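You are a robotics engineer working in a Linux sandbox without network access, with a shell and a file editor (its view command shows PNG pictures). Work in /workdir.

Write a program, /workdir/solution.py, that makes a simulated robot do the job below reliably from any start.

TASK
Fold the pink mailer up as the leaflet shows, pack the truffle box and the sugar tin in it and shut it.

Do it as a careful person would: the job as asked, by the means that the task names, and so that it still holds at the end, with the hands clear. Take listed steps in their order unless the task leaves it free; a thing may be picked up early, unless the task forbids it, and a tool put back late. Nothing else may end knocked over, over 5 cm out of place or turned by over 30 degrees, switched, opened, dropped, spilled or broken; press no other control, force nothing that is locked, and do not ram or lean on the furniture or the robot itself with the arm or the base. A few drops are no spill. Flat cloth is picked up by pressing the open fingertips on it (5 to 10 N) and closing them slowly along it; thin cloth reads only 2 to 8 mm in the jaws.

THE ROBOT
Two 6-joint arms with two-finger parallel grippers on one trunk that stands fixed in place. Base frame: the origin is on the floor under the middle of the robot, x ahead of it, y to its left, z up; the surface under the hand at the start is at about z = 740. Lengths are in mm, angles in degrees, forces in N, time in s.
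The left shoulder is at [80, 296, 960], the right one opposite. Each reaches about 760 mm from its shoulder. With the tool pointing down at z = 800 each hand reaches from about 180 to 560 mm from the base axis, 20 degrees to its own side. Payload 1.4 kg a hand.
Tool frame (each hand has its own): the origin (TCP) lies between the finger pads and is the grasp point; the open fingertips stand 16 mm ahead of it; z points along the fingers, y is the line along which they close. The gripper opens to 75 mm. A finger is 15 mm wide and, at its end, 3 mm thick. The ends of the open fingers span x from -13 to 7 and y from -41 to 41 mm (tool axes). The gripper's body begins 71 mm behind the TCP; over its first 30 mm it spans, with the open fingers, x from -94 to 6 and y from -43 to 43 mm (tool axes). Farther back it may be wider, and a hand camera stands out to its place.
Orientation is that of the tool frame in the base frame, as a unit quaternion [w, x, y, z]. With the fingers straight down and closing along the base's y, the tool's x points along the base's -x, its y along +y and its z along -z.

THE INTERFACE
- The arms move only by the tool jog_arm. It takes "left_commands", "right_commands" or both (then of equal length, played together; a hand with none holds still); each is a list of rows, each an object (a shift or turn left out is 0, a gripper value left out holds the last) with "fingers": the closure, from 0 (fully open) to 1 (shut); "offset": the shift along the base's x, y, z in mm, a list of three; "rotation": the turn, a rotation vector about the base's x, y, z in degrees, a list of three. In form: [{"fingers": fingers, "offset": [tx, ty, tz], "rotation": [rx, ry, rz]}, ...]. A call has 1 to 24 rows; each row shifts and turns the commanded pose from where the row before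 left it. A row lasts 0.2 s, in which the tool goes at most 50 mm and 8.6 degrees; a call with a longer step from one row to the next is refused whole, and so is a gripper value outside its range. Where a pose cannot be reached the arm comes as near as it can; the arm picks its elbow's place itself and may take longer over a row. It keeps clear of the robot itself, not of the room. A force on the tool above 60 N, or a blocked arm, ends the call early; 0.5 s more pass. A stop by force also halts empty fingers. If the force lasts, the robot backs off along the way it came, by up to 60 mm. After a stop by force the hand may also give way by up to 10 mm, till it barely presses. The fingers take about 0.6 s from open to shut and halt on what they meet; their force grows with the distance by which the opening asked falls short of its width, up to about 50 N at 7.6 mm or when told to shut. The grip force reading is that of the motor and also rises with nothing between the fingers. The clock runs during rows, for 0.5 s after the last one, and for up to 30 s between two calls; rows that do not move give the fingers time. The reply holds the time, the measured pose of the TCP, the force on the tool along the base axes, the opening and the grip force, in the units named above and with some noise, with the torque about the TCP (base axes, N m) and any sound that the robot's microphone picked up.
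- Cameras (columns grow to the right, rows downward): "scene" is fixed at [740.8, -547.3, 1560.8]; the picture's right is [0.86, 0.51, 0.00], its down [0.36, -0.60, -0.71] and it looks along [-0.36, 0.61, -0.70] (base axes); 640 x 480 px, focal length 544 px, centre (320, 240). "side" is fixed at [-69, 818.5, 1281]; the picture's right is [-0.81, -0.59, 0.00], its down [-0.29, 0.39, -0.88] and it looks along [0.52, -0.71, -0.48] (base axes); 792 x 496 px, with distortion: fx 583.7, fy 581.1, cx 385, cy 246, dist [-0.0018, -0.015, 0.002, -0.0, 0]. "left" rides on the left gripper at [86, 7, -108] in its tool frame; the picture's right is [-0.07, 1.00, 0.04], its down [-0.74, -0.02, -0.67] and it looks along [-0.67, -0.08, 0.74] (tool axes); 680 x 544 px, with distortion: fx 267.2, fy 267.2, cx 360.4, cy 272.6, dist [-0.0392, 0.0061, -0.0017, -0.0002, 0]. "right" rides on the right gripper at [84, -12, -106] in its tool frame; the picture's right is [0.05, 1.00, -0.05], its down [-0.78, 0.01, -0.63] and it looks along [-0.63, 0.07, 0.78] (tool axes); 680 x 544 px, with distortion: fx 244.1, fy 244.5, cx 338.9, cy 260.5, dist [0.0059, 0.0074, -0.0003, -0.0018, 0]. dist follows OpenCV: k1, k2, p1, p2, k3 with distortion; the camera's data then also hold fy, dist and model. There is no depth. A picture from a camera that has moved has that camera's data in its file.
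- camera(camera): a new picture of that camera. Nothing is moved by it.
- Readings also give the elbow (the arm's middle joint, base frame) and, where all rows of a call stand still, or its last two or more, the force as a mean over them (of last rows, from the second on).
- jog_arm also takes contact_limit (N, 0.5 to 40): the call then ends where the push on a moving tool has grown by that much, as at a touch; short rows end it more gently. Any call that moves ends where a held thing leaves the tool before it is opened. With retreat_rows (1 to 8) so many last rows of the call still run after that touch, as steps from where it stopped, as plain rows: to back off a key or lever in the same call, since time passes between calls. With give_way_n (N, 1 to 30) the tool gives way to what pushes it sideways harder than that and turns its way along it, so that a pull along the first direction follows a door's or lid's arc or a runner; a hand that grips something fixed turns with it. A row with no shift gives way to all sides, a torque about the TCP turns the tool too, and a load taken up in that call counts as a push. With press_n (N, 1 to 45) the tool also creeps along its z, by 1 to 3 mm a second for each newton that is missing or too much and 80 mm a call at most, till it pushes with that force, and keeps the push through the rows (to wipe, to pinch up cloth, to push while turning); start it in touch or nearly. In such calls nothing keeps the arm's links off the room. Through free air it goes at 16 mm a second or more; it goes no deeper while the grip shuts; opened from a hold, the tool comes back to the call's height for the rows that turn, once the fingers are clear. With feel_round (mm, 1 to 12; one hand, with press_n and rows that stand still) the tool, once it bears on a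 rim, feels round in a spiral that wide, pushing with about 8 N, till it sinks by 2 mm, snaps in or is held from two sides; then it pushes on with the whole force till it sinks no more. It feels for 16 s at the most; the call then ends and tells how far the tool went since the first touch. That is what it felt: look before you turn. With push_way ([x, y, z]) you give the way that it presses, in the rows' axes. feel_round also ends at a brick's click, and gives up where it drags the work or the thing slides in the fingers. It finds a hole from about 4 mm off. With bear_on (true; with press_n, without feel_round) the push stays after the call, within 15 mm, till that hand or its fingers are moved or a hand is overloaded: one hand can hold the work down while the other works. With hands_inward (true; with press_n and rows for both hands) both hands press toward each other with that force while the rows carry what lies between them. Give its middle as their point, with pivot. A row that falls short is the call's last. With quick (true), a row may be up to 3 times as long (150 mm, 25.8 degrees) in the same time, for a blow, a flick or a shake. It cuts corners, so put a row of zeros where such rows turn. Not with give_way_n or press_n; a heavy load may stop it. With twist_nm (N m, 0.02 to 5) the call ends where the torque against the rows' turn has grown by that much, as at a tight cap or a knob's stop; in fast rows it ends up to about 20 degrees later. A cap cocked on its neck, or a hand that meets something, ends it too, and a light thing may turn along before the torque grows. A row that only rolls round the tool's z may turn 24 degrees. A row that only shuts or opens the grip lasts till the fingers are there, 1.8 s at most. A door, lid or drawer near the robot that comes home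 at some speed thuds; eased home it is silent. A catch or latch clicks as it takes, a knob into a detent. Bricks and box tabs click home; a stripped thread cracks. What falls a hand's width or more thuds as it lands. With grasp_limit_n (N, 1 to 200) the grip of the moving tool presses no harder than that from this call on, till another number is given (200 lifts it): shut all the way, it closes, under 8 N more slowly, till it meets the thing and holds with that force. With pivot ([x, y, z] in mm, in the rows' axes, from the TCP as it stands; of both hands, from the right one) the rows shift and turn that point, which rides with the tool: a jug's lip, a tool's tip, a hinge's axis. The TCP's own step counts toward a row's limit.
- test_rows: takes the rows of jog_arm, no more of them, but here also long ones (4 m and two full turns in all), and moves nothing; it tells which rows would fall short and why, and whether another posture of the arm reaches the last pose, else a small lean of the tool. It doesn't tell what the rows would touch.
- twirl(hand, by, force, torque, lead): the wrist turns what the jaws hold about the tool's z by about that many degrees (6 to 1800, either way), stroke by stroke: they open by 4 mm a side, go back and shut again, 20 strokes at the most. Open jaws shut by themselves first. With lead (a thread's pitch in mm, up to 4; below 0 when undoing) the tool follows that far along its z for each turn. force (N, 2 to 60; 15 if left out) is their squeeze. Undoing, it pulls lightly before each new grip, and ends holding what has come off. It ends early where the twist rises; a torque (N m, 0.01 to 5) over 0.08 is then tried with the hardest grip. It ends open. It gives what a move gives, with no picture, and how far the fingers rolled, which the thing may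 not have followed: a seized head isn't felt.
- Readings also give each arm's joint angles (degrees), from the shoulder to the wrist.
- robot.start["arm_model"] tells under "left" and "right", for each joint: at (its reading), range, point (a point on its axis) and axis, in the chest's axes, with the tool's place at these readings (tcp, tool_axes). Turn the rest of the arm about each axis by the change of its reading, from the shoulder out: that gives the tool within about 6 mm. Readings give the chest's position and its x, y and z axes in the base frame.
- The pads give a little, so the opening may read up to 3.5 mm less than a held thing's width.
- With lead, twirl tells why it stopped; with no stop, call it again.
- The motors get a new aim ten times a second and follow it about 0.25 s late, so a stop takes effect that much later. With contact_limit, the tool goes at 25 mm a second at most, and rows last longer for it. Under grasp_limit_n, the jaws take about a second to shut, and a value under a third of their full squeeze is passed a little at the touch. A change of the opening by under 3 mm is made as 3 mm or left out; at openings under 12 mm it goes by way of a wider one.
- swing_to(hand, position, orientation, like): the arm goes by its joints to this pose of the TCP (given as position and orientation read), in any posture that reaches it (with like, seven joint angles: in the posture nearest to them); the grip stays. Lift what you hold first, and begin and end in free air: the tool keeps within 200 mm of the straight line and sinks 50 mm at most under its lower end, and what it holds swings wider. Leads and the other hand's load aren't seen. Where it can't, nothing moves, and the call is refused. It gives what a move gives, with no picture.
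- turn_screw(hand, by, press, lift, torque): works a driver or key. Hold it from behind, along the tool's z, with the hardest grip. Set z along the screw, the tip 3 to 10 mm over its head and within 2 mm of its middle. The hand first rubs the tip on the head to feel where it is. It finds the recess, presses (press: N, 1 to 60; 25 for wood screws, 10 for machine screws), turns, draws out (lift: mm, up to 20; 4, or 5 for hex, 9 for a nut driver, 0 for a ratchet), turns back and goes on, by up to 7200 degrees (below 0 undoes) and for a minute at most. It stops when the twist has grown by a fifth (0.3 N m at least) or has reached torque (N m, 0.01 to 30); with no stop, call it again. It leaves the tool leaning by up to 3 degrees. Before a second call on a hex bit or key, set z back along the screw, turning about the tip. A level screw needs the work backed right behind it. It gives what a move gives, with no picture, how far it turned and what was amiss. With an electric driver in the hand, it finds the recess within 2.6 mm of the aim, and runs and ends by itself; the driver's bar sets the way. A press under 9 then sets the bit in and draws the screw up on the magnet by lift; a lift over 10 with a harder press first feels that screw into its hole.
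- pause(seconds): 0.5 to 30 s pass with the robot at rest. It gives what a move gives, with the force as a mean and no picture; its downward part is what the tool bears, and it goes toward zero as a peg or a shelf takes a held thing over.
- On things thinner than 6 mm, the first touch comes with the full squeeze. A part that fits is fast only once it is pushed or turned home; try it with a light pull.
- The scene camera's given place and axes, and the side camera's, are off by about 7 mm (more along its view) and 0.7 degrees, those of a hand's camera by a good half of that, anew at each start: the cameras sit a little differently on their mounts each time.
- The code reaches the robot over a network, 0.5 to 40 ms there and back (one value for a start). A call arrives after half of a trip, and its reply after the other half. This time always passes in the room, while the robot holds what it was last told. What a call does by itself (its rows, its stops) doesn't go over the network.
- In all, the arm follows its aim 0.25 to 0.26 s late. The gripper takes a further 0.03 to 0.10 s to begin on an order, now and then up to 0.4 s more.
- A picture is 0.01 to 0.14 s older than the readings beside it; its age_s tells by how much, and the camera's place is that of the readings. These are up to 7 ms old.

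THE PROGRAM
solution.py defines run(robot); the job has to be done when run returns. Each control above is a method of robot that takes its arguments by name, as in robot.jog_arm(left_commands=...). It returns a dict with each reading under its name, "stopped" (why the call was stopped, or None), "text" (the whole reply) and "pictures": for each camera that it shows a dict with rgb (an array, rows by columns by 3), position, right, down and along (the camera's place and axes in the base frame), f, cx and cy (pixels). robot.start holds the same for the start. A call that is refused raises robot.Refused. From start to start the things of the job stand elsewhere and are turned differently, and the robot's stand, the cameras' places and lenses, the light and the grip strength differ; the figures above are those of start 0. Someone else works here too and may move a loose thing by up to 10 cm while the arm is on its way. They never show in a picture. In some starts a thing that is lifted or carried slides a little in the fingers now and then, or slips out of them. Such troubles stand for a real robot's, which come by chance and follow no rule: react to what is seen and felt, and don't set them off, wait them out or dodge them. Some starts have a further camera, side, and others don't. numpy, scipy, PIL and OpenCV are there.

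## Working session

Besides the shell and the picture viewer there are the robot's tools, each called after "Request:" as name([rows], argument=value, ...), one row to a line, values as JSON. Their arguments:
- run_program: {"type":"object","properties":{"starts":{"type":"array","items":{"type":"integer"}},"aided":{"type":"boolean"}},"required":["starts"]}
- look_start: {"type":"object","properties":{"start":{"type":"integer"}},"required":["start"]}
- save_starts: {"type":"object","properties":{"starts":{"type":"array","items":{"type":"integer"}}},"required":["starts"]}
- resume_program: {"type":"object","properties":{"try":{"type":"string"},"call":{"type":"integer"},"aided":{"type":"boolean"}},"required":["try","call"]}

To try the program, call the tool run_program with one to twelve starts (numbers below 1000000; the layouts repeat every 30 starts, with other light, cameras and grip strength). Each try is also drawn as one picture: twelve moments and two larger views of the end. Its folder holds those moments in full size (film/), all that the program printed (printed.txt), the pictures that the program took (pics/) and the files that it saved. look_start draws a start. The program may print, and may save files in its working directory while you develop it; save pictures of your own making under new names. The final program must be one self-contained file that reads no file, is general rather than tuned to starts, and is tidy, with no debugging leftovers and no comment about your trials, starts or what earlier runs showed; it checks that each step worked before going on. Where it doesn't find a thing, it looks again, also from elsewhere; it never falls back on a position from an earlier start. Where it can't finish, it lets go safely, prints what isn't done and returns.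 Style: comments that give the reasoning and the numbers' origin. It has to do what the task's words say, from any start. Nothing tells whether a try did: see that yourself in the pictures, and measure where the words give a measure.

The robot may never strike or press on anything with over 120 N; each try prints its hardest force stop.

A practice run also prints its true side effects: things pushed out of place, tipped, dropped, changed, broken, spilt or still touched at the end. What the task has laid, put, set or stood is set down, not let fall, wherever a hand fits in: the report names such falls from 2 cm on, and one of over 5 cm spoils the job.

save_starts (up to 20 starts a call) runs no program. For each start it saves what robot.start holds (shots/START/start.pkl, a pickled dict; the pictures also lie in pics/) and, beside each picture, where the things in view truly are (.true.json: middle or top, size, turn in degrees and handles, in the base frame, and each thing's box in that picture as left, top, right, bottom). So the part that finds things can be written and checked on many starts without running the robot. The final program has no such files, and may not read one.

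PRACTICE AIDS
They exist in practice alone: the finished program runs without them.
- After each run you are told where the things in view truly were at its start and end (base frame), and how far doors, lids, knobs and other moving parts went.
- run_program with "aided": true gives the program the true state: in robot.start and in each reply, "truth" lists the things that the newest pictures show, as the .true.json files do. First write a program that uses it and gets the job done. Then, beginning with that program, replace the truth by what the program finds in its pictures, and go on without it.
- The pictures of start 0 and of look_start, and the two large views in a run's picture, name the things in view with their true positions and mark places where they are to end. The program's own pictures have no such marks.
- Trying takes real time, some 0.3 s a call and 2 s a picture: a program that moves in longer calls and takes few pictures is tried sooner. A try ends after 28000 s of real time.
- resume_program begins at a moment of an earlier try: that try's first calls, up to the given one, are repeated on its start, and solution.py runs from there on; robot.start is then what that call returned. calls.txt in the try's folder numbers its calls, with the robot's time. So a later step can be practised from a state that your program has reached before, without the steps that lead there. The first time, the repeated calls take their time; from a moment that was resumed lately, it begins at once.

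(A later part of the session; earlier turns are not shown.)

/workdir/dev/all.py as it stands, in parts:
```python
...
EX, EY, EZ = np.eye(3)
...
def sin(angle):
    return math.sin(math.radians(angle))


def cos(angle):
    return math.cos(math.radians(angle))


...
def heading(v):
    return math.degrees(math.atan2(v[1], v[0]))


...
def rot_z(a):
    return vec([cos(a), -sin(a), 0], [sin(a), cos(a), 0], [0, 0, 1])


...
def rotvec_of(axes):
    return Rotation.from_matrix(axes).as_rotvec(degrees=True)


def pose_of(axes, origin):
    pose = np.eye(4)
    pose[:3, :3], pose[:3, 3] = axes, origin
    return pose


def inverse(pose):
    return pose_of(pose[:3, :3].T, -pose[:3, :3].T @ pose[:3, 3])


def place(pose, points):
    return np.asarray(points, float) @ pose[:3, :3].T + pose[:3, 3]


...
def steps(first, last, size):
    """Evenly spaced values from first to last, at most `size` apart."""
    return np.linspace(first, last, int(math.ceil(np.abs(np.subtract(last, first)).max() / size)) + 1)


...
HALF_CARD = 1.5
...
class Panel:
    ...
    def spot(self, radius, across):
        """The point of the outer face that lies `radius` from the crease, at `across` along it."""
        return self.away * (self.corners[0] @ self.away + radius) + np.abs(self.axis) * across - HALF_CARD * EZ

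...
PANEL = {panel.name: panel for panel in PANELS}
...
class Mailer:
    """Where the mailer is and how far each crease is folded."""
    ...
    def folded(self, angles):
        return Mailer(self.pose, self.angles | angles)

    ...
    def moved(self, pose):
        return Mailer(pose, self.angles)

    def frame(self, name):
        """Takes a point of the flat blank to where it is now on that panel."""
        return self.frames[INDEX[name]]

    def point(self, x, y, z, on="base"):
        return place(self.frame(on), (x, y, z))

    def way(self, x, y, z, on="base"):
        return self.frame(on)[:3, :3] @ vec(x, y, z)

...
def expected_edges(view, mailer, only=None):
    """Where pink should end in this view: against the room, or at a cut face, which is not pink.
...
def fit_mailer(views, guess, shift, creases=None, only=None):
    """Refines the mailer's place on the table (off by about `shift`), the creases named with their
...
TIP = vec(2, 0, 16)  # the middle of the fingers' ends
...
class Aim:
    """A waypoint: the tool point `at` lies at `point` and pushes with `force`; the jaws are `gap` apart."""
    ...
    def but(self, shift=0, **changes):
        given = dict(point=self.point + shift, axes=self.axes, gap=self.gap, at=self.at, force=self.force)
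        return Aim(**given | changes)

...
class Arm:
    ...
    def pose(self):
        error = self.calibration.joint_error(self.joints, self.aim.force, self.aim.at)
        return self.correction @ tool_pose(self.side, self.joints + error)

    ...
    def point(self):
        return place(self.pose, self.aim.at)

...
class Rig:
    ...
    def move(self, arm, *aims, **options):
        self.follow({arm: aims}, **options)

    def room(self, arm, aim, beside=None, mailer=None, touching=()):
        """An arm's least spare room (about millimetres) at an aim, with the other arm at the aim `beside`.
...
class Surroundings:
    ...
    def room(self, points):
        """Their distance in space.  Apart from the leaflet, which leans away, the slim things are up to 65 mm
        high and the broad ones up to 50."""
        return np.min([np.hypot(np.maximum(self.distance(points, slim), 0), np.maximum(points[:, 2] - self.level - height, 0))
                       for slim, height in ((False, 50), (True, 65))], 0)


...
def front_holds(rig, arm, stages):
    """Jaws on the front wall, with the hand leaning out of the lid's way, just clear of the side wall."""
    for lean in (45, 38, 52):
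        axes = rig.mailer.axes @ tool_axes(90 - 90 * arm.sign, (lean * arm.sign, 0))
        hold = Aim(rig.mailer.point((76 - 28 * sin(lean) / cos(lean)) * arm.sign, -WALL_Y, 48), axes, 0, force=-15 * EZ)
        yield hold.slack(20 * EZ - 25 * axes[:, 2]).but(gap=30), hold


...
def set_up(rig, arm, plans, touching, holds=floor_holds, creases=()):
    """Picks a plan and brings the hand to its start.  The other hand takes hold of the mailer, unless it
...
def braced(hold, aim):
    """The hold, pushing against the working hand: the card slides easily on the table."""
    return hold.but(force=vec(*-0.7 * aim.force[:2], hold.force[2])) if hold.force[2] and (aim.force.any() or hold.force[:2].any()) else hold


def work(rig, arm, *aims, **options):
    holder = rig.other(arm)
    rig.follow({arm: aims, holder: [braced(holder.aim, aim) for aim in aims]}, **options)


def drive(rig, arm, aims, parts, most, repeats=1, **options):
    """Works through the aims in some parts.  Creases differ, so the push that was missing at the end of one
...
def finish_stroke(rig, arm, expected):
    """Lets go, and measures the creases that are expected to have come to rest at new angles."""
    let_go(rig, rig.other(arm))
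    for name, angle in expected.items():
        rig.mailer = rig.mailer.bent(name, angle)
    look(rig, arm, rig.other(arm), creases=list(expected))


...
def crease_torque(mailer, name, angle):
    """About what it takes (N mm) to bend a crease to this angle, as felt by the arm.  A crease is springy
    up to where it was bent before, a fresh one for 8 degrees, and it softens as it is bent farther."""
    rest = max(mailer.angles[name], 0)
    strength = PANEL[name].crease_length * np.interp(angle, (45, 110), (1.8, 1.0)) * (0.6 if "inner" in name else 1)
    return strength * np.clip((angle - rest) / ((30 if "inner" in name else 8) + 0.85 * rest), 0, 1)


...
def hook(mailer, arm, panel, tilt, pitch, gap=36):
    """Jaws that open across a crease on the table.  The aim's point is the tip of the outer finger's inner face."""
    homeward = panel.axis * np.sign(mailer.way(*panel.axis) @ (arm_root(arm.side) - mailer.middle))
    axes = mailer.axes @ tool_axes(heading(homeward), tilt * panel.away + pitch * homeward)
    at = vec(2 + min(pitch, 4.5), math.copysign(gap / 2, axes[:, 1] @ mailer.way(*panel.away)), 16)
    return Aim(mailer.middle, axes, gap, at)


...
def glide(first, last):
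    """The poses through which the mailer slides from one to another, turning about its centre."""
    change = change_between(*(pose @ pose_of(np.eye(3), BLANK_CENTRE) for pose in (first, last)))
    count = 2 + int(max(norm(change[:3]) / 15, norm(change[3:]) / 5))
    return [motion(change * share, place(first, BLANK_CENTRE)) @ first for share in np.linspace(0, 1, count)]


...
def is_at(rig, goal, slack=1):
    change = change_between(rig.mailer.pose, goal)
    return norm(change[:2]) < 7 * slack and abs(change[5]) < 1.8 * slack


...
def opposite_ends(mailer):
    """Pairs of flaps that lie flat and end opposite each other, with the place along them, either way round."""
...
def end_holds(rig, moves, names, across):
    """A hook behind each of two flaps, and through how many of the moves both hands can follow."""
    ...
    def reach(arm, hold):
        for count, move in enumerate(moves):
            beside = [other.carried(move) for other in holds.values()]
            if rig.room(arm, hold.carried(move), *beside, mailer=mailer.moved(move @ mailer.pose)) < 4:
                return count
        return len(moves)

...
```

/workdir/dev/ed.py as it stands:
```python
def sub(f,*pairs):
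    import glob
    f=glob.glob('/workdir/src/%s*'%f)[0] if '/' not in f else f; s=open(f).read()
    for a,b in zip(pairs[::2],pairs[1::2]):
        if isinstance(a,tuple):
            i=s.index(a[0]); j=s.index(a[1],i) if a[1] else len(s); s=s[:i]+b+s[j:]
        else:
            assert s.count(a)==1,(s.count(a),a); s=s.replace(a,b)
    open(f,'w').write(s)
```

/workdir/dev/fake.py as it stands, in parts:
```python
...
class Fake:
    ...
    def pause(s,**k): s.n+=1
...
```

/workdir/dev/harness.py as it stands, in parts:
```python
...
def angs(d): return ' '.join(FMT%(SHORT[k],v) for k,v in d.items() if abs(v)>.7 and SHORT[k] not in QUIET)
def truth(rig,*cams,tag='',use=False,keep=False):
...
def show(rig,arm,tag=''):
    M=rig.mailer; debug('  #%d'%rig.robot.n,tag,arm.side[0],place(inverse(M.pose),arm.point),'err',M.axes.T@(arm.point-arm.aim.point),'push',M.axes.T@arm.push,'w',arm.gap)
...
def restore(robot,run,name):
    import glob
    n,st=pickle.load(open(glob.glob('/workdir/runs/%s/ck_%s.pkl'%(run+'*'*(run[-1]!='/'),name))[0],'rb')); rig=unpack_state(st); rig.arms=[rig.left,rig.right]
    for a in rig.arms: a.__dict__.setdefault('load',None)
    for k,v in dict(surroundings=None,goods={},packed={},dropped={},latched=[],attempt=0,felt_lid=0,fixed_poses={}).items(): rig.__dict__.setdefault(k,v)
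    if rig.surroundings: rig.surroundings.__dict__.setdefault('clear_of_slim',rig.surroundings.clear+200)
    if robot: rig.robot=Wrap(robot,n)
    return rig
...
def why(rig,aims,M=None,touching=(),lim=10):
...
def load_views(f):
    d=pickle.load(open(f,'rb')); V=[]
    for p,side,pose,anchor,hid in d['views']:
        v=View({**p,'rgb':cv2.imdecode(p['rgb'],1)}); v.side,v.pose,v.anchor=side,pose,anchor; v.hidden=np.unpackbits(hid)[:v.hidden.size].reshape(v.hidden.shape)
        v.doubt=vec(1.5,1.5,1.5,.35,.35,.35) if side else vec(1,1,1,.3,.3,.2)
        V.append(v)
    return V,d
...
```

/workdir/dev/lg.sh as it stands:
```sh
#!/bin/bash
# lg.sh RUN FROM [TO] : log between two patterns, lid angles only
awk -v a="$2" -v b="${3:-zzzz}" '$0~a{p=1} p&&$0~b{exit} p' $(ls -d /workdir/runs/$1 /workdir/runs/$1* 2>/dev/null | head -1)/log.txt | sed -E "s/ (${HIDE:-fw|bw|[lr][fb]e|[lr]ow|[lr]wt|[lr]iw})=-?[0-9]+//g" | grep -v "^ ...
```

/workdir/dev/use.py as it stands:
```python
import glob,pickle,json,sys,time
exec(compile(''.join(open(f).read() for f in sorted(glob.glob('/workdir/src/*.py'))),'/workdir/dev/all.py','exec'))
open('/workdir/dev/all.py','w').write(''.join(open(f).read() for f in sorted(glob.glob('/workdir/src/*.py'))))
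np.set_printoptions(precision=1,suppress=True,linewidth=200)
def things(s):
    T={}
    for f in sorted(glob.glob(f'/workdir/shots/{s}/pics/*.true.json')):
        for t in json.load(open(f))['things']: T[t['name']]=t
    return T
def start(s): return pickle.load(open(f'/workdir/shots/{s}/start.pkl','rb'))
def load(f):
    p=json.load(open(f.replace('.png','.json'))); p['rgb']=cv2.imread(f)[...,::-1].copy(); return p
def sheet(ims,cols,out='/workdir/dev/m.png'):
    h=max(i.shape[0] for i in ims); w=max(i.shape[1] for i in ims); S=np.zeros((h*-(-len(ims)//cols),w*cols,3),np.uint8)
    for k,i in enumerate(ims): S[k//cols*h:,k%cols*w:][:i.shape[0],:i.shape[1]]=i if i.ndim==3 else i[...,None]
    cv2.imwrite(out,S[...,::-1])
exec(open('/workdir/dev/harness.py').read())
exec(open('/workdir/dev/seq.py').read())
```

```bash
cd /workdir/dev; cat > p.py <<'E'
from ed import sub
sub('i_','def hook(mailer, arm, panel, tilt, pitch, gap=36):','def hook(mailer, arm, panel, tilt, pitch, way_round=1, gap=36):',
'homeward = panel.axis * np.sign(','homeward = way_round * panel.axis * np.sign(')
sub('j2',('    mailer, holds, half_way = rig','    def reach(arm'),'    mailer, holds = rig.mailer, {}\n\n',
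('        hooks = [hook(mailer.moved','        hold = max(hooks'),'''        end, force = mailer.point(*panel.spot(panel.length, across)), -3.5 * mailer.way(*panel.away) - 2 * EZ
        hooks = [hook(mailer, arm, panel, 5, pitch, way_round).but(point=end, force=force)
                 for pitch in (12, 24, 36) for way_round in (1, -1)]
''')
E
python p.py; cat > dr.py <<'E'
from use import *
rig=restore(None,'112_start12/','cal'); rig.goods={}; rig.surroundings=None
z=rig.mailer.middle[2]; goal=pose_of(rot_z(-90),(418,0,z))
def sim(x,y,a):
    rig.mailer=Mailer(pose_of(rot_z(a),(x,y,z))); n=[]
    for _ in range(8):
        if is_at(rig,goal): return n
        poses=glide(rig.mailer.pose,goal)[:16]; moves=[p@inverse(poses[0]) for p in poses]
        c=0
        for e in opposite_ends(rig.mailer):
            c=max(c,end_holds(rig,moves,*e)[1])
            if c==len(moves): break
        n.append(c)
        if c<2: return n+['STUCK',rig.mailer.middle[:2].round(),round(heading(rig.mailer.axes[:,0]))]
        rig.mailer=rig.mailer.moved(poses[c-1])
    return n+['LONG']
rng=np.random.default_rng(0)
for s in range(30):
    m=things(s)['pink mailer']; x,y=m['centre'][:2]; print(s,int(x),int(y),int(m['yaw']),sim(x,y,m['yaw']),sim(x+rng.uniform(-70,70),y+rng.uniform(-70,70),m['yaw']+rng.uniform(-10,10)))
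E
time python dr.py
```

```text
0 398 102 -152 [14] [16]
1 374 33 -112 [6] [10]
2 419 180 -77 [14] [16]
3 455 85 -62 [9] [13]
4 333 15 -102 [7] [6]
5 503 -62 65 [12, 14, 9] [14, 13, 8]
6 387 -35 -115 [6] [8]
7 440 1 -106 [5] [4]
8 457 134 -134 [10] [8]
9 402 175 -89 [13] [16]
10 388 170 -84 [13] [12]
11 529 84 108 [12, 15, 9] [11, 16, 10]
12 448 84 -155 [14] [13]
13 412 200 -68 [16] [16, 2]
14 457 47 -65 [6] [6]
15 480 181 -86 [14] [14]
16 348 171 -50 [16] [10, 12]
17 425 -119 -86 [9] [7]
18 423 153 -113 [11] [7]
19 485 -52 -122 [8] [12]
20 398 -65 -124 [8] [11]
21 382 38 -86 [5] [3]
22 360 -45 -123 [8] [9]
23 366 98 -75 [10] [13]
24 446 158 -55 [14] [16, 3]
25 451 -92 -39 [12] [14]
26 439 161 -59 [14] [15]
27 405 88 -82 [8] [8]
28 374 -47 -113 [7] [6]
29 451 214 -94 [16] [14]
real	0m7.692s
user	0m7.839s
sys	0m0.048s
```

```bash
cd /workdir/dev; cat > p.py <<'E'
from ed import sub
sub('k_',('def curl_stroke','def lid_press'),'''def flap_grip(mailer, name, across, hand, gap, off=0, force=(0, 0, 0)):
    """A stage with the jaws astride a flap, or drawn back by `off`.  `hand` gives the tool's x and z in the flap."""
    axes = mailer.frame(name)[:3, :3] @ np.c_[hand[0], np.cross(hand[1], hand[0]), hand[1]]
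    point = mailer.point(*PANEL[name].spot(42, across) + HALF_CARD * EZ, on=name)
    return Aim(point - off * axes[:, 2], axes, gap, force=force), mailer


def wing_stroke(mailer, name, slant, turn):
    """Takes an upright wing by its faces and twists it round its crease by `turn`, which spares the lid's
    own crease.  From there the outer fingertip pushes it nearly flat."""
    panel = PANEL[name]
    hand = panel.away * cos(slant) - EY * sin(slant), -EY * cos(slant) - panel.away * sin(slant)

    def gripping(angle, gap, off=0):
        return flap_grip(mailer.folded({name: angle}), name, 185, hand, gap, off)

    def pushing(angle, share):
        state, axes = mailer.folded({name: angle}), gripping(turn, 0)[0].axes
        force = state.way(0, 0, share * crease_torque(mailer, name, angle) / 46, on=name)
        return Aim(state.point(*panel.spot(46, 185), on=name), axes, 24, TIP + 12 * np.cross(*hand)[2] * EY, force), state

    first = min(mailer.angles[name], turn)
    return [gripping(first, 36, 45), gripping(first, 36), *(gripping(angle, 0) for angle in steps(first, turn, 7)),
            *(pushing(angle, 1) for angle in steps(turn, 160, 7)), *(pushing(angle, 0) for angle in steps(160, 93, 10)),
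            gripping(93, 30), gripping(93, 30, 48)]


def crease_wing(rig, arm):
    name = f"{arm.side} lid wing"
    plans = (partial(wing_stroke, name=name, slant=slant, turn=turn) for slant in (56, 50, 62) for turn in (88, 78))
    start, astride, *aims = set_up(rig, arm, plans, [name], front_holds)
    pushing = [k for k, aim in enumerate(aims) if aim.force.any()]
    rig.move(arm, start, astride, speed=15)
    rig.move(arm, aims[0], rest=3)
    work(rig, arm, *aims[:pushing[0]])
    work(rig, arm, aims[pushing[0]], speed=12)
    drive(rig, arm, aims[pushing[0]:pushing[-1] + 1], 1, 6, 3, speed=12)
    rig.robot.pause(seconds=6)
    show(rig, arm); truth(rig, arm.side)
    work(rig, arm, *aims[pushing[-1] + 1:])
    finish_stroke(rig, arm, {"lid": 0, name: 93})


def tuck_stroke(mailer, sign, across, slant, turn):
    """Takes the tuck flap by its faces and twists it to 112 degrees; at 115 it would meet the wings.  The hand
    can only dip by `turn`, so the lid is leant back for the rest, and brought upright again afterward."""
    hand = sign * EX * sin(slant) - EY * cos(slant), -sign * EX * cos(slant) - EY * sin(slant)

    def stage(lid, fold, gap=0, off=0, push=0):
        state = mailer.folded({"lid": lid, "tuck flap": fold})
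        return flap_grip(state, "tuck flap", across * sign, hand, gap, off, state.way(0, 0, push, on="lid"))

    lid, fold = mailer.angles["lid"], mailer.angles["tuck flap"]
    # Each of the two creases takes about 1.5 N at the lid's far end.
    return [stage(lid, fold, 36, 45), stage(lid, fold, 36), stage(lid, fold),
            *(stage(*angles, push=-1) for angles in steps((lid, fold), (-4, turn + 4), 7)[1:]),
            *(stage(turn - angle, angle, push=-3) for angle in steps(turn + 10, 112, 7)),
            *(stage(*angles) for angles in steps((turn - 100, 100), (5, 64), 10)), stage(3, 64, 30), stage(3, 64, 30, 48)]


def crease_tuck(rig, arm):
    plans = (partial(tuck_stroke, sign=arm.sign, across=across, slant=slant, turn=turn)
             for turn in (84, 78, 72) for slant in (45, 52, 38) for across in (10, 0, 20))
    start, astride, *aims = set_up(rig, arm, plans, ["tuck flap"], front_holds)
    deepest = max(k for k, aim in enumerate(aims) if aim.force.any())
    rig.move(arm, start, astride, speed=15)
    rig.move(arm, aims[0], rest=3)
    drive(rig, arm, aims[:deepest + 1], 1, 3, 2, speed=12)
    rig.robot.pause(seconds=6)
    show(rig, arm); truth(rig, arm.side)
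    work(rig, arm, *aims[deepest + 1:], speed=15)
    finish_stroke(rig, arm, {"lid": 0, "tuck flap": 64})


''')
E
python p.py; cat > t.py <<'E'
from use import *
for run in ('112_start8/','112_start2/','112_start11/'):
  rig=restore(None,run,'fllw'); arm=rig.right; print(run,rig.mailer.middle)
  for turn in (90,84,78,72):
    for slant in (38,45,52):
        st=tuck_stroke(rig.mailer,1,10,slant,turn); best=[]
        for above,hold in front_holds(rig,rig.left,st):
            r=[rig.room(arm,a,braced(hold,a),s,['tuck flap']) for a,s in st]; i=int(np.argmin(r)); best.append((round(r[i]),i,len(r),why(rig,{arm:st[i][0],rig.left:braced(hold,st[i][0])},st[i][1],['tuck flap'],12)))
        print(turn,slant,max(best))
E
python t.py
```

```text
112_start8/ [425.   -3.2 753.4]
90 38 (-53, 16, 27, '-53 r own [ 32  34 147 -90  18 -88]; -3 l fw f(2,-4)')
90 45 (-53, 16, 27, '-53 r own [ 37  34 147 -89   7 -88]; -3 l fw f(2,-4)')
90 52 (-60, 0, 27, '-60 r own [ 20  56  14  98  38 -62]; -3 l fw f(2,-4)')
84 38 (6, 19, 27, '-3 l fw f(2,-4); 6 r rlw h(-6,-68)')
84 45 (3, 0, 27, '-3 l fw f(2,-4); 3 r own [ 17  49  30  87  45 -63]')
84 52 (-60, 0, 27, '-60 r own [ 20  56  14  98  38 -62]; -3 l fw f(2,-4)')
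78 38 (6, 19, 27, '-3 l fw f(2,-4); 6 r rlw h(-6,-68)')
78 45 (3, 0, 27, '-3 l fw f(2,-4); 3 r own [ 17  49  30  87  45 -63]')
78 52 (-60, 0, 27, '-60 r own [ 20  56  14  98  38 -62]; -3 l fw f(2,-4)')
72 38 (6, 19, 27, '-3 l fw f(2,-4); 6 r rlw h(-6,-68)')
72 45 (3, 0, 27, '-3 l fw f(2,-4); 3 r own [ 17  49  30  87  45 -63]')
72 52 (-60, 0, 27, '-60 r own [ 20  56  14  98  38 -62]; -3 l fw f(2,-4)')
112_start2/ [415.9  -2.  744.1]
90 38 (-58, 16, 27, '-58 r own [ 36  36 149 -94  13 -86]; -4 l fw f(1,-9)')
90 45 (-57, 16, 27, '-57 r own [ 40  36 148 -93   2 -86]; -4 l fw f(1,-9)')
90 52 (-55, 16, 27, '-55 r own [ 44  36 147 -92  -9 -86]; -4 l fw f(1,-9); 2 arms f(-82,-58) f(-82,-58)')
84 38 (6, 15, 27, '-4 l fw f(1,-9); 6 r own [ 35  29 149 -83  14 -82]')
84 45 (0, 26, 27, '-4 l fw f(1,-9); -0 r own [ 39  -3 155 -44   6 -71]; 8 l llw h(-44,-68)')
84 52 (-52, 0, 27, '-52 r own [ 21  49  28  90  36 -57]; -4 l fw f(1,-9)')
78 38 (10, 19, 27, '-4 l fw f(1,-9); 10 r rlw h(-6,-68)')
78 45 (0, 26, 27, '-4 l fw f(1,-9); -0 r own [ 39  -3 155 -44   6 -71]; 8 l llw h(-44,-68)')
78 52 (-52, 0, 27, '-52 r own [ 21  49  28  90  36 -57]; -4 l fw f(1,-9)')
72 38 (10, 19, 27, '-4 l fw f(1,-9); 10 r rlw h(-6,-68)')
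72 45 (0, 26, 27, '-4 l fw f(1,-9); -0 r own [ 39  -3 155 -44   6 -71]; 8 l llw h(-44,-68)')
72 52 (-52, 0, 27, '-52 r own [ 21  49  28  90  36 -57]; -4 l fw f(1,-9)')
112_start11/ [419.8  -3.  747.5]
90 38 (-61, 16, 27, '-61 r own [ 40  34 149 -99  12 -87]; -4 l fw f(1,-9)')
90 45 (-61, 16, 27, '-61 r own [ 44  34 148 -99   1 -87]; -4 l fw f(1,-9)')
90 52 (-59, 16, 27, '-59 r own [ 48  34 147 -97 -10 -87]; -4 l fw f(1,-9); 2 arms f(-82,-58) f(-82,-58)')
84 38 (-51, 15, 27, '-51 r own [ 39  27 149 -89  13 -83]; -4 l fw f(1,-9)')
84 45 (-8, 26, 27, '-8 r own [ 43  -5 154 -49   6 -72]; -4 l fw f(1,-9); 8 l llw h(-44,-68)')
84 52 (-53, 0, 27, '-53 r own [ 26  51  22  86  35 -59]; -4 l fw f(1,-9)')
78 38 (3, 26, 27, '-4 l fw f(1,-9); 3 r own [ 36  -3 155 -54  19 -74]; 8 l llw h(-44,-68)')
78 45 (-8, 26, 27, '-8 r own [ 43  -5 154 -49   6 -72]; -4 l fw f(1,-9); 8 l llw h(-44,-68)')
78 52 (-53, 0, 27, '-53 r own [ 26  51  22  86  35 -59]; -4 l fw f(1,-9)')
72 38 (3, 26, 27, '-4 l fw f(1,-9); 3 r own [ 36  -3 155 -54  19 -74]; 8 l llw h(-44,-68)')
72 45 (-8, 26, 27, '-8 r own [ 43  -5 154 -49   6 -72]; -4 l fw f(1,-9); 8 l llw h(-44,-68)')
72 52 (-53, 0, 27, '-53 r own [ 26  51  22  86  35 -59]; -4 l fw f(1,-9)')
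```

```bash
cd /workdir/dev; grep -n "tray_holds\|rim_holds" ../src/*.py; cat ../src/j1*.py
```

```text
../src/h_strokes.py:70:def rim_holds(rig, arm, stages):
../src/h_strokes.py:78:def tray_holds(rig, arm, stages):
../src/h_strokes.py:79:    return itertools.chain(front_holds(rig, arm, stages), rim_holds(rig, arm, stages))
../src/j1_goods.py:198:    aims = set_up(rig, arm, plans, [], rim_holds)
../src/k_lid.py:159:    aims = set_up(rig, arm, [lambda mailer: plan(mailer)[0]], LID_PARTS, tray_holds)
# ------------------------------------------------------------------------------------------------
# Handling the goods.
# ------------------------------------------------------------------------------------------------

GRIP_FORCE = {BOX: 10, TIN: 14}  # gentle, and still ten times their weight


def nearest_arms(rig, point):
    return sorted(rig.arms, key=lambda arm: norm(arm_root(arm.side) - point))


def seek(rig, name, near):
    """Looks for a good with all cameras, and then from above the table, part by part."""
    rig.park(*rig.arms)
    views = rig.all_views()
    targets = [vec(x, y, rig.table) for y in (330, -330, 0) for x in (380, 600)]
    targets.sort(key=lambda target: norm(target - near))
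    while not (good := find_good(views, name, rig.table)):
        if not targets:
            raise Trouble(f"the {name} is not to be seen")
        target = targets.pop(0)
        arm = nearest_arms(rig, target)[0]
        homeward = heading(arm_root(arm.side) - target)
        rig.bring({arm: sighting(target, tool_axes(homeward, 10 * vec(cos(homeward), sin(homeward))), 330)})
        views = [rig.view(arm)]
    rig.goods[name] = good


def grips(rig, good):
    """Ways to take a good across its width, with the fingertips 3 mm off the table.  The hand is best pitched
    by 22 degrees, as it has to be in the tray."""
    for tilt in (0,) if good.name == TIN else (0, 7, -7, 13, -13):
        for arm, pitch in itertools.product(nearest_arms(rig, good.middle), (22, 30, 14, 38)):
            homeward, lengthwise = heading(arm_root(arm.side) - good.middle), heading(good.pose[:, 0])
            for toward in homeward + vec(0, 25, -25, 50, -50, 80, -80) if good.name == TIN else (lengthwise, lengthwise + 180):
                axes = rot_z(toward) @ rot_x(tilt) @ tool_axes(0, (pitch, 0))
                height = max(12.5 + 30 * sin(abs(tilt)), good.size[2] / 2)
                yield arm, Aim((*good.middle[:2], rig.table + height), axes, min(OPEN, good.size[1] + 24), PAD)


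def pull_nearer(rig, good):
    """Draws a good that no hand can take toward the robot, with the fingertips on its top."""
    arm = nearest_arms(rig, rig.goods.pop(good.name).middle)[0]
    homeward = heading(arm_root(arm.side) - good.middle)
    ways = [90 * vec(cos(homeward + turn), sin(homeward + turn), 0) for turn in (0, 25, -25, 50, -50, 80, -80)]

    def room_of(option):
        press, way = option
        for share in (0.5, 1):
            corners = good.corners + share * way
            yield min(rig.surroundings.distance(corners).min(), rig.mailer.distance(corners).min(),
                      rig.surroundings.inside(corners).min()) - 10 * share
        yield from (rig.room(arm, aim) for aim in (press.slack(30 * EZ), press.but(way)))

    press, way = choose(itertools.product(presses(rig, arm, place(good.pose, good.size[2] * EZ), 3.5, 24), ways), room_of)
    rig.bring({arm: press.slack(30 * EZ)})
    rig.move(arm, press.slack(), press, press.but(way), press.slack(way), press.slack(way + 40 * EZ), speed=10)
    rig.goods[good.name] = good.carried(pose_of(np.eye(3), way))


def pick_up(rig, name):
    """Takes a good from the table and gives the arm that has it.  It is sought anew just above it,
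    since someone may have moved it."""
    def hover(arm, grip):
        if norm(change_between(arm.aim.pose, grip.but(50 * EZ).pose)) > 30:
            rig.bring({arm: grip.but(50 * EZ)})

    for _ in range(8):
        good = rig.goods[name]
        try:
            arm, grip = choose(grips(rig, good), lambda way: (rig.room(way[0], way[1].but(up * EZ), touching=[name]) for up in (0, 50)))
        except Trouble:
            pull_nearer(rig, good)
            continue
        hover(arm, grip)
        seen = find_good([rig.view(arm)], name, rig.table)
        debug(name, good.middle, seen and seen.middle, seen and seen.size)
        if not seen:
            seek(rig, name, good.middle)
        seen = rig.goods[name] = seen or rig.goods[name]
        turn = wrap(2 * (heading(seen.pose[:, 0]) - heading(good.pose[:, 0]))) / 2 * (name == BOX)
        if norm(seen.middle - good.middle) > 12 or abs(turn) > 8:
            continue
        grip = grip.but(point=(*seen.middle[:2], grip.point[2]), axes=rot_z(turn) @ grip.axes)
        hover(arm, grip)
        rig.move(arm, grip.but(35 * EZ), grip, speed=12)
        show(rig, arm)
        if arm.point[2] < grip.point[2] + 8:  # or else a finger has landed on something
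            rig.move(arm, grip.but(gap=0), rest=6, grasp_limit_n=GRIP_FORCE[name])
            debug("width", arm.gap)
            if abs(arm.gap - seen.size[1]) < 8:
                size = seen.size * (arm.gap + 1) / seen.size[1]
                arm.load, arm.taken_at = Good(name, size, inverse(arm.pose) @ rig.goods.pop(name).pose), grip.but(gap=arm.gap)
                rig.move(arm, arm.taken_at.but(25 * EZ), speed=15)
                return arm
        rig.move(arm, grip, grip, grip.but(50 * EZ), grasp_limit_n=200)
    raise Trouble(f"the {name} could not be picked up")


def is_held(arm):
    return abs(arm.gap - arm.load.size[1]) < 8


def check_load(rig, arm):
    """Measures how a good sits in the jaws now.  It may have slid along the pads, or out of them."""
    if not is_held(arm):
        raise Trouble(f"the {arm.load.name} has slipped out of the jaws")
    view, centred = rig.view(arm), pose_of(np.eye(3), -arm.load.middle[1] * EY)
    guess = arm.load.carried(arm.pose @ centred)
    fits = [fit_good(view, outline, guess, vec(8, 1, 3, 1, 4, 1, 0.02)) for outline in blobs(view, guess.name)
            if norm(outline.mean(0) - view.pixels(guess.middle)) < 80]
    good, miss = min([*fits, (guess, 0.05)], key=lambda fit: fit[1])
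    debug("load", arm.load.middle, place(inverse(arm.pose), good.middle), miss)
    arm.load = good.carried(inverse(arm.pose))


def release(rig, arm, among, *aims):
    among[arm.load.name], arm.load = arm.load.carried(arm.pose), None
    rig.move(arm, *aims, speed=15, grasp_limit_n=200)


def set_down(rig, arm, grip):
    rig.bring({arm: grip.but(25 * EZ)})
    rig.move(arm, grip.but(force=-1.5 * EZ), speed=12)
    free = grip.but(gap=min(OPEN, grip.gap + 20))
    release(rig, arm, rig.goods, free, free, free.but(50 * EZ))


def find_dropped(rig, good):
    """A good has slipped out of the jaws.  If that was over the tray and it shows in there, it is packed."""
    inside = [pixel for view in map(rig.view, rig.arms) for outline in blobs(view, good.name)
              for pixel in view.on_level(outline, rig.table + 20)
              if PANEL["base"].beyond(place(inverse(rig.mailer.pose), pixel)) < -10 and cv2.contourArea(outline) > 200]
    if len(rig.latched) == 2 and inside and PANEL["base"].beyond(place(inverse(rig.mailer.pose), good.middle)) < 30:
        rig.packed[good.name] = good
    else:
        seek(rig, good.name, good.middle)


def set_aside(rig, name, taken):
    """Moves a good to a free place near the robot, away from the points `taken`."""
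    arm = pick_up(rig, name)
    check_load(rig, arm)
    grip = arm.taken_at
    good = arm.load.carried(grip.pose)
    taken = np.vstack([taken, *(other.corners for other in rig.goods.values())])
    spots = sorted((vec(x, -y * arm.sign, good.middle[2]) for x in range(260, 660, 20) for y in range(200, 560, 20)),
                   key=lambda spot: norm(spot[:2] - (430, -330 * arm.sign)))
    moves = (motion(np.r_[spot - good.middle, 0, 0, turn], good.middle) for spot in spots for turn in (0, 30, -30, 60, -60))

    def room_of(move):
        corners = place(move, good.corners)
        yield min(cdist(corners[:, :2], taken[:, :2]).min() - 14, rig.surroundings.distance(corners).min() - 18,
                  rig.surroundings.inside(corners).min() - 25)
        yield from (rig.room(arm, grip.carried(move).but(up * EZ)) for up in (0, 50))

    set_down(rig, arm, grip.carried(choose(moves, room_of, enough=12)))


def box_stroke(mailer, arm, pitch):
    """The hand leans out of the lid's way, sets the box down and pushes it against the back wall."""
    tilt, (_, width, height) = 17, arm.load.size

    def stage(y, z, gap, at=arm.load.middle, pitch=pitch, tilt=tilt, force=(0, 0, 0)):
        axes = mailer.axes @ rot_x(tilt) @ tool_axes(90 - 90 * arm.sign, (pitch * arm.sign, 0))
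        return Aim(mailer.point(0, y, z), axes, gap, at, mailer.way(*force)), mailer

    down, face = HALF_CARD + (width * sin(tilt) + height * cos(tilt)) / 2, WALL_Y - HALF_CARD - width
    pushing = partial(stage, gap=0, at=TIP, pitch=16, tilt=14)
    return [stage(-8, 112, width), stage(6, 75, width), stage(18, down + 8, width), stage(18, down, width, force=(0, 0, -1.5)),
            stage(15, down, width + 16), stage(8, down + 32, width + 16),
            pushing(-18, 45), pushing(-20, 12), pushing(face - 4, 10, force=(0, 2, 0)), pushing(-8, 14), pushing(-20, 100)]


def tin_stroke(mailer, arm, pitch, box_width):
    """The tin goes down along the front wall.  Once it has settled it is slid back to the box, which leaves
    room for the tuck flap."""
    width, _, height = arm.load.size

    def stage(y, z, gap, force=(0, 0, 0)):
        axes = mailer.axes @ tool_axes(-90, (0, -pitch))
        return Aim(mailer.point(16 * arm.sign, y, z), axes, gap, arm.load.middle, mailer.way(*force)), mailer

    down, front = HALF_CARD + height / 2, HALF_CARD - WALL_Y + width / 2 + 1
    back = min(WALL_Y - box_width - width / 2, -18)
    return [stage(-22, 112, width), stage(-22, 56, width), stage(front, 46, width), stage(front, down, width, (0, 0, -1.5)),
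            stage(front + 2, down, width + 14), stage(front + 2, down, width), stage(back, down, width, (0, 1.2, 0)),
            stage(back, down, width + 14), stage(-24, 100, width + 14)]


def pack(rig, name):
    arm = pick_up(rig, name)
    pitch = -math.degrees(math.asin(arm.aim.axes[2, 0]))
    if name == BOX:
        plans = [partial(box_stroke, arm=arm, pitch=pitch + change) for change in (0, -6, 6)]
    else:
        plans = [partial(tin_stroke, arm=arm, pitch=pitch, box_width=rig.packed[BOX].size[1]) for pitch in (22, 25, 19)]
    aims = set_up(rig, arm, plans, [], rim_holds)
    correction = arm.correction
    check_load(rig, arm)
    arm.correction = correction
    aims = [aim.but(at=arm.load.middle) if aim.gap else aim for aim in aims]
    rig.move(arm, *aims[:4], speed=12)
    show(rig, arm); truth(rig, arm.side)
    release(rig, arm, rig.packed, aims[4], aims[4])
    truth(rig, arm.side)
    if name == TIN:
        rig.move(arm, aims[5].but(gap=0), rest=5, grasp_limit_n=GRIP_FORCE[TIN])
        rig.move(arm, aims[6].but(gap=0), speed=5, rest=1)
        show(rig, arm)
        rig.move(arm, aims[7], *aims[7:], speed=15, grasp_limit_n=200)
    else:
        rig.move(arm, *aims[5:-2], speed=10, rest=2)
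        show(rig, arm)
        rig.move(arm, *aims[-2:], speed=20)
    finish_stroke(rig, arm, {})
```

```bash
cd /workdir/dev; HIDE='fw|bw|[lr][fb]e|[lr]ow|[lr]wt|[lr]iw|[lr]lw' ./lg.sh 112_start10 "pack the sugar" "fold the right lid"; for r in ../runs/11[12]_start{0,2,6,8,9,10,11}/; do awk '/== pack/{p=1} /lid wing/{p=0} p&&/hold/{print}' $r/log.txt 2>/dev/null; done
```

```text
== pack the sugar tin 0
sugar tin [414.5 -320. 749.3] [411.7 -318.7 750.8] [52.7 52.7 19.1]
 #398 r [313. -23.1 9.3] err [0.2 -1.3 -1.7] push [0.2 -0. 0.7] w 74.8
width 52.1
#405 look rl 0.83 [419.3 -3.7] -87.3
 #406 hold l [-128.3 -70.3 5.8] err [-40.3 -48.3 -62.7] push [-5.1 -2. 6.4] w 43.5
TROUBLE the left hand has slipped off go run do_job act pack set_up
 #407 TRUE [431, -12, 739] -88
#422 look lr 0.94 [419.4 -10.9] -86.0
route [(array([418., 0.]), -90)]
#425 look r 0.85 [420. -10.8] -86.1
#430 look r 0.96 [415.9 1. ] -90.1(+0)
== pack the sugar tin 1
sugar tin [407.5 -319.2 751.1] [406.6 -319.7 750.7] [52.5 52.5 19. ]
 #434 r [322.1 -7.5 10.5] err [1.3 1.1 -0.5] push [-0.1 0.2 -0.2] w 74.5
width 52.1
#442 look rl 0.85 [416. 1.6] -89.9
 #443 hold l [-84.3 -23.4 67.1] err [3.7 -1.4 -1.4] push [-2.4 -0.3 -14.5] w 43.7
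load [-0.2 0.6 9.3] [3.7 -1.2 11.3] 0.043910387168546866
 #445 r [16.3 -33.2 11.4] err [0.3 -3.2 0.2] push [0.1 0.5 -1.9] w 51.9
 #446 TRUE [427, -3, 739] -91
 #448 TRUE [427, -3, 739] -91
 #450 r [13.7 -14.1 12.7] err [-2.3 3.9 1.6] push [0.1 1.1 -0.5] w 51.7
#454 look rl 0.86 [416.1 4.2] -89.9
 #455 TRUE [427, -3, 739] -91
 #396 hold r [89.6 -21.6 69.4] err [1.6 0.4 0.9] push [0.6 -0.2 -16. ] w 44.2
 #419 hold l [-83.3 -23.7 69.5] err [4.7 -1.7 1. ] push [-2.3 -0.1 -15.2] w 44.0
 #383 hold r [85.4 -20.1 71.2] err [-2.6 1.9 2.7] push [0.6 -0.1 -17.9] w 44.1
 #414 hold l [-85.5 -20.2 70.1] err [2.5 1.8 1.6] push [-0.4 0.1 -18. ] w 44.5
 #407 hold r [85.2 -19.7 70.9] err [-2.8 2.3 2.4] push [0.8 -0.1 -17.9] w 44.4
 #430 hold l [-85.3 -20. 71. ] err [2.7 2. 2.5] push [-0.3 0.2 -17.9] w 44.4
 #386 hold r [86. -18. 70.6] err [-2. 4. 2.1] push [0.3 -0. -18. ] w 43.8
 #407 hold l [-85.9 -21.4 70.2] err [2.1 0.6 1.7] push [-0.1 0.2 -18.2] w 44.4
 #401 hold r [84.8 -21.8 71.1] err [-3.2 0.2 2.6] push [0.5 0.1 -18.4] w 44.4
 #424 hold l [-84.4 -22.8 70.4] err [3.6 -0.8 1.9] push [-0.6 0.3 -18.1] w 44.5
 #383 hold r [83.3 -23.3 70.7] err [-4.7 -1.3 2.2] push [2.1 -0. -15.9] w 43.9
 #406 hold l [-128.3 -70.3 5.8] err [-40.3 -48.3 -62.7] push [-5.1 -2. 6.4] w 43.5
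 #443 hold l [-84.3 -23.4 67.1] err [3.7 -1.4 -1.4] push [-2.4 -0.3 -14.5] w 43.7
 #402 hold r [87.5 -27.5 68.7] err [-0.5 -5.5 0.2] push [-0.2 0.2 -19.3] w 43.7
 #434 hold l [-84.5 -19.7 70.8] err [3.5 2.3 2.3] push [-1. -0.1 -17.1] w 43.7
```

```bash
cd /workdir; sed -n '/^def look/,$p' src/g_*.py; sed -n '/^def fit_mailer/,/^def [a-z_]*(.*views/p' src/c_*.py | head -90; ls dev/*.py | tr '\n' ' '
```

```text
def look(rig, *arms, shift=4, creases=()):
    """Measures the mailer anew from where these hands are, and corrects their own places by the same fit."""
    views = [*map(rig.view, arms), *map(rig.fixed_view, ["scene"] if creases else [])]
    given = [view.pose for view in views]
    for leeway in (1, 2.5):
        for view, pose in zip(views, given):
            view.pose, view.doubt = pose, view.doubt * leeway
        mailer, share = (measure if creases else fit_mailer)(views, rig.mailer, shift * leeway, creases)
        if share > 0.62:
            break
    if share < 0.45:
        raise Trouble("the mailer is not as it was expected")
    rig.mailer = mailer
    for arm, view, pose in zip(arms, views, given):
        arm.correction = view.pose @ inverse(pose) @ arm.calibration.root
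    follow_goods(rig, views[len(arms):])
    return share


def inspect(rig, creases):
    """Looks at the whole mailer with both hands' cameras."""
    for arm in rig.arms[::-1]:
        aims = (sighting(rig.mailer.point(0, 20, 60), tool_axes(180 + turn * arm.sign, (-lean, -lean * arm.sign)), distance)
                for distance in (340, 380, 300) for lean in (10, 20, 0) for turn in (45, 20, 70))
        rig.travel(arm, choose(aims, lambda aim: [rig.room(arm, aim, rig.other(arm).aim)], enough=25))
    look(rig, *rig.arms, shift=8, creases=creases)


def relocate(rig, creases):
    """Finds the mailer anew, first from afar."""
    rig.park(*rig.arms)
    views = rig.all_views()
    rig.mailer = measure(views, search_mailer(views, rig.mailer), 8, creases)[0]
    follow_goods(rig, views)
    inspect(rig, creases)


def fit_mailer(views, guess, shift, creases=None, only=None):
    """Refines the mailer's place on the table (off by about `shift`), the creases named with their
    uncertainties, and the views' poses, until the model's edges lie on those in the pictures.
    Gives the mailer and the share of its expected edges that were found."""
    creases = creases or {}
    first_view = 3 + len(creases)
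    prior = np.r_[shift, shift, shift / 2.5, list(creases.values()), np.concatenate([v.doubt for v in views])]
    carried = np.array([[hangs_on(panel.name, name) for panel in PANELS] for name in creases])
    given = [view.pose for view in views]
    change, mailer = np.zeros(len(prior)), guess
    for trust in (2.5, 1.5, 0.9, 0.5, 0.25, 0.1, 0, 0):
        slopes, misses, reaches = [], [], []
        for k, view in enumerate(views):
            number, points, pixels, normals = expected_edges(view, mailer, only)
            pull = np.stack([((view.pixels(points + e) - pixels) * normals).sum(1) for e in (EX, EY, EZ)], 1)
            slope = np.zeros((len(points), len(prior)))
            slope[:, :2], slope[:, 2] = pull[:, :2], np.radians(np.cross(points - mailer.middle, pull)[:, 2])
            for j, name in enumerate(creases):
                panel = PANEL[name]
                turning = np.cross(points - mailer.point(*panel.corners[0], on=name), pull)
                slope[:, 3 + j] = np.radians(turning @ mailer.way(*panel.axis, on=name)) * carried[j][number]
            slope[:, first_view + 6 * k:][:, :6] = -np.c_[pull, np.radians(np.cross(points - view.anchor, pull))]
            reaches.append(np.clip(trust * norm(slope * prior, axis=1), 2.5, 40))
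            misses.append(edge_offsets(view, pixels, normals, reaches[-1]))
            slopes.append(slope)
        found = np.isfinite(np.concatenate(misses))
        slope, miss, reach = (np.concatenate(parts)[found] for parts in (slopes, misses, reaches))
        step = np.zeros(len(prior))
        for _ in range(5):
            weight = 0.3 / (1 + ((miss - slope @ step) / (0.3 * reach)) ** 2) / (reach / 2.5)
            step = np.linalg.solve(slope.T * weight @ slope + np.diag(prior ** -2.0),
                                   slope.T @ (weight * miss) - change / prior ** 2)
        change += step
        mailer = Mailer(motion(vec(*change[:2], 0, 0, 0, change[2]), guess.middle) @ guess.pose,
                        guess.angles | {name: guess.angles[name] + change[3 + j] for j, name in enumerate(creases)})
        for k, view in enumerate(views):
            view.pose = motion(change[first_view + 6 * k:][:6], view.anchor) @ given[k]
    return mailer, (np.abs(miss) < 1.5).sum() / (len(found) + 5)


def agreement(views, mailer, only):
dev/all.py dev/c2.py dev/cal1.py dev/cam.py dev/cfit.py dev/dr.py dev/dry.py dev/e.py dev/e_cal.py dev/e_full.py dev/e_scoop.py dev/ed.py dev/fake.py dev/feas.py dev/g.py dev/geo.py dev/gv.py dev/harness.py dev/hr.py dev/i_flaps_old.py dev/i_flaps_small_radius.py dev/k0.py dev/lib0.py dev/lib1.py dev/lk.py dev/mont.py dev/p.py dev/rect.py dev/seq.py dev/t.py dev/t1.py dev/t2.py dev/tab.py dev/top.py dev/use.py dev/v1.py dev/v2.py dev/v3.py dev/v4.py dev/v5.py dev/vis0.py 
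```

```bash
cd /workdir/dev; cat > t.py <<'E'
from use import *
ims=[]
for f in sys.argv[1:]:
    V,d=load_views('/workdir/runs/'+f+'.pkl'); g=[v.pose for v in V]
    M,s=fit_mailer(V,Mailer(d['pose'],d['angles']),4); print(f,s,M.middle,angs(M.angles))
    for v,p in zip(V,g):
        c=v.pose@inverse(p); print(' ',v.side,M.axes.T@(place(c,v.anchor)-v.anchor),M.axes.T@rotvec_of(c[:3,:3]))
        im=np.ascontiguousarray(v.pic['rgb']); n,pts,px,nr=expected_edges(v,M,None)
        for q in px: cv2.circle(im,(int(round(q[0])),int(round(q[1]))),1,(0,255,0),-1)
        ims.append(im)
sheet(ims,2)
E
python t.py 112_start10/look405 112_start10/look442; cp t.py ov.py
```

```text
112_start10/look405 0.8268398268398268 [419.3  -3.7 742.7] fw=90 bw=90 l=-1 lfe=90 lbe=90 low=90 lwt=90 liw=90 rfe=90 rbe=90 row=90 rwt=90 riw=90
  right [-1.4  0.5  0.2] [-0.2  0.   0.1]
  left [ 1.6 -0.4  0.2] [-0.3  0.  -0.2]
112_start10/look442 0.8522727272727273 [416.    1.6 742.7] fw=89 bw=90 l=-1 lfe=90 lbe=90 low=90 lwt=90 liw=90 rfe=90 rbe=90 row=90 rwt=90 riw=90
  right [-0.7 -0.3 -0.3] [ 0.1 -0.1  0.1]
  left [0.7 0.2 0.6] [-0.4  0.  -0.1]
```

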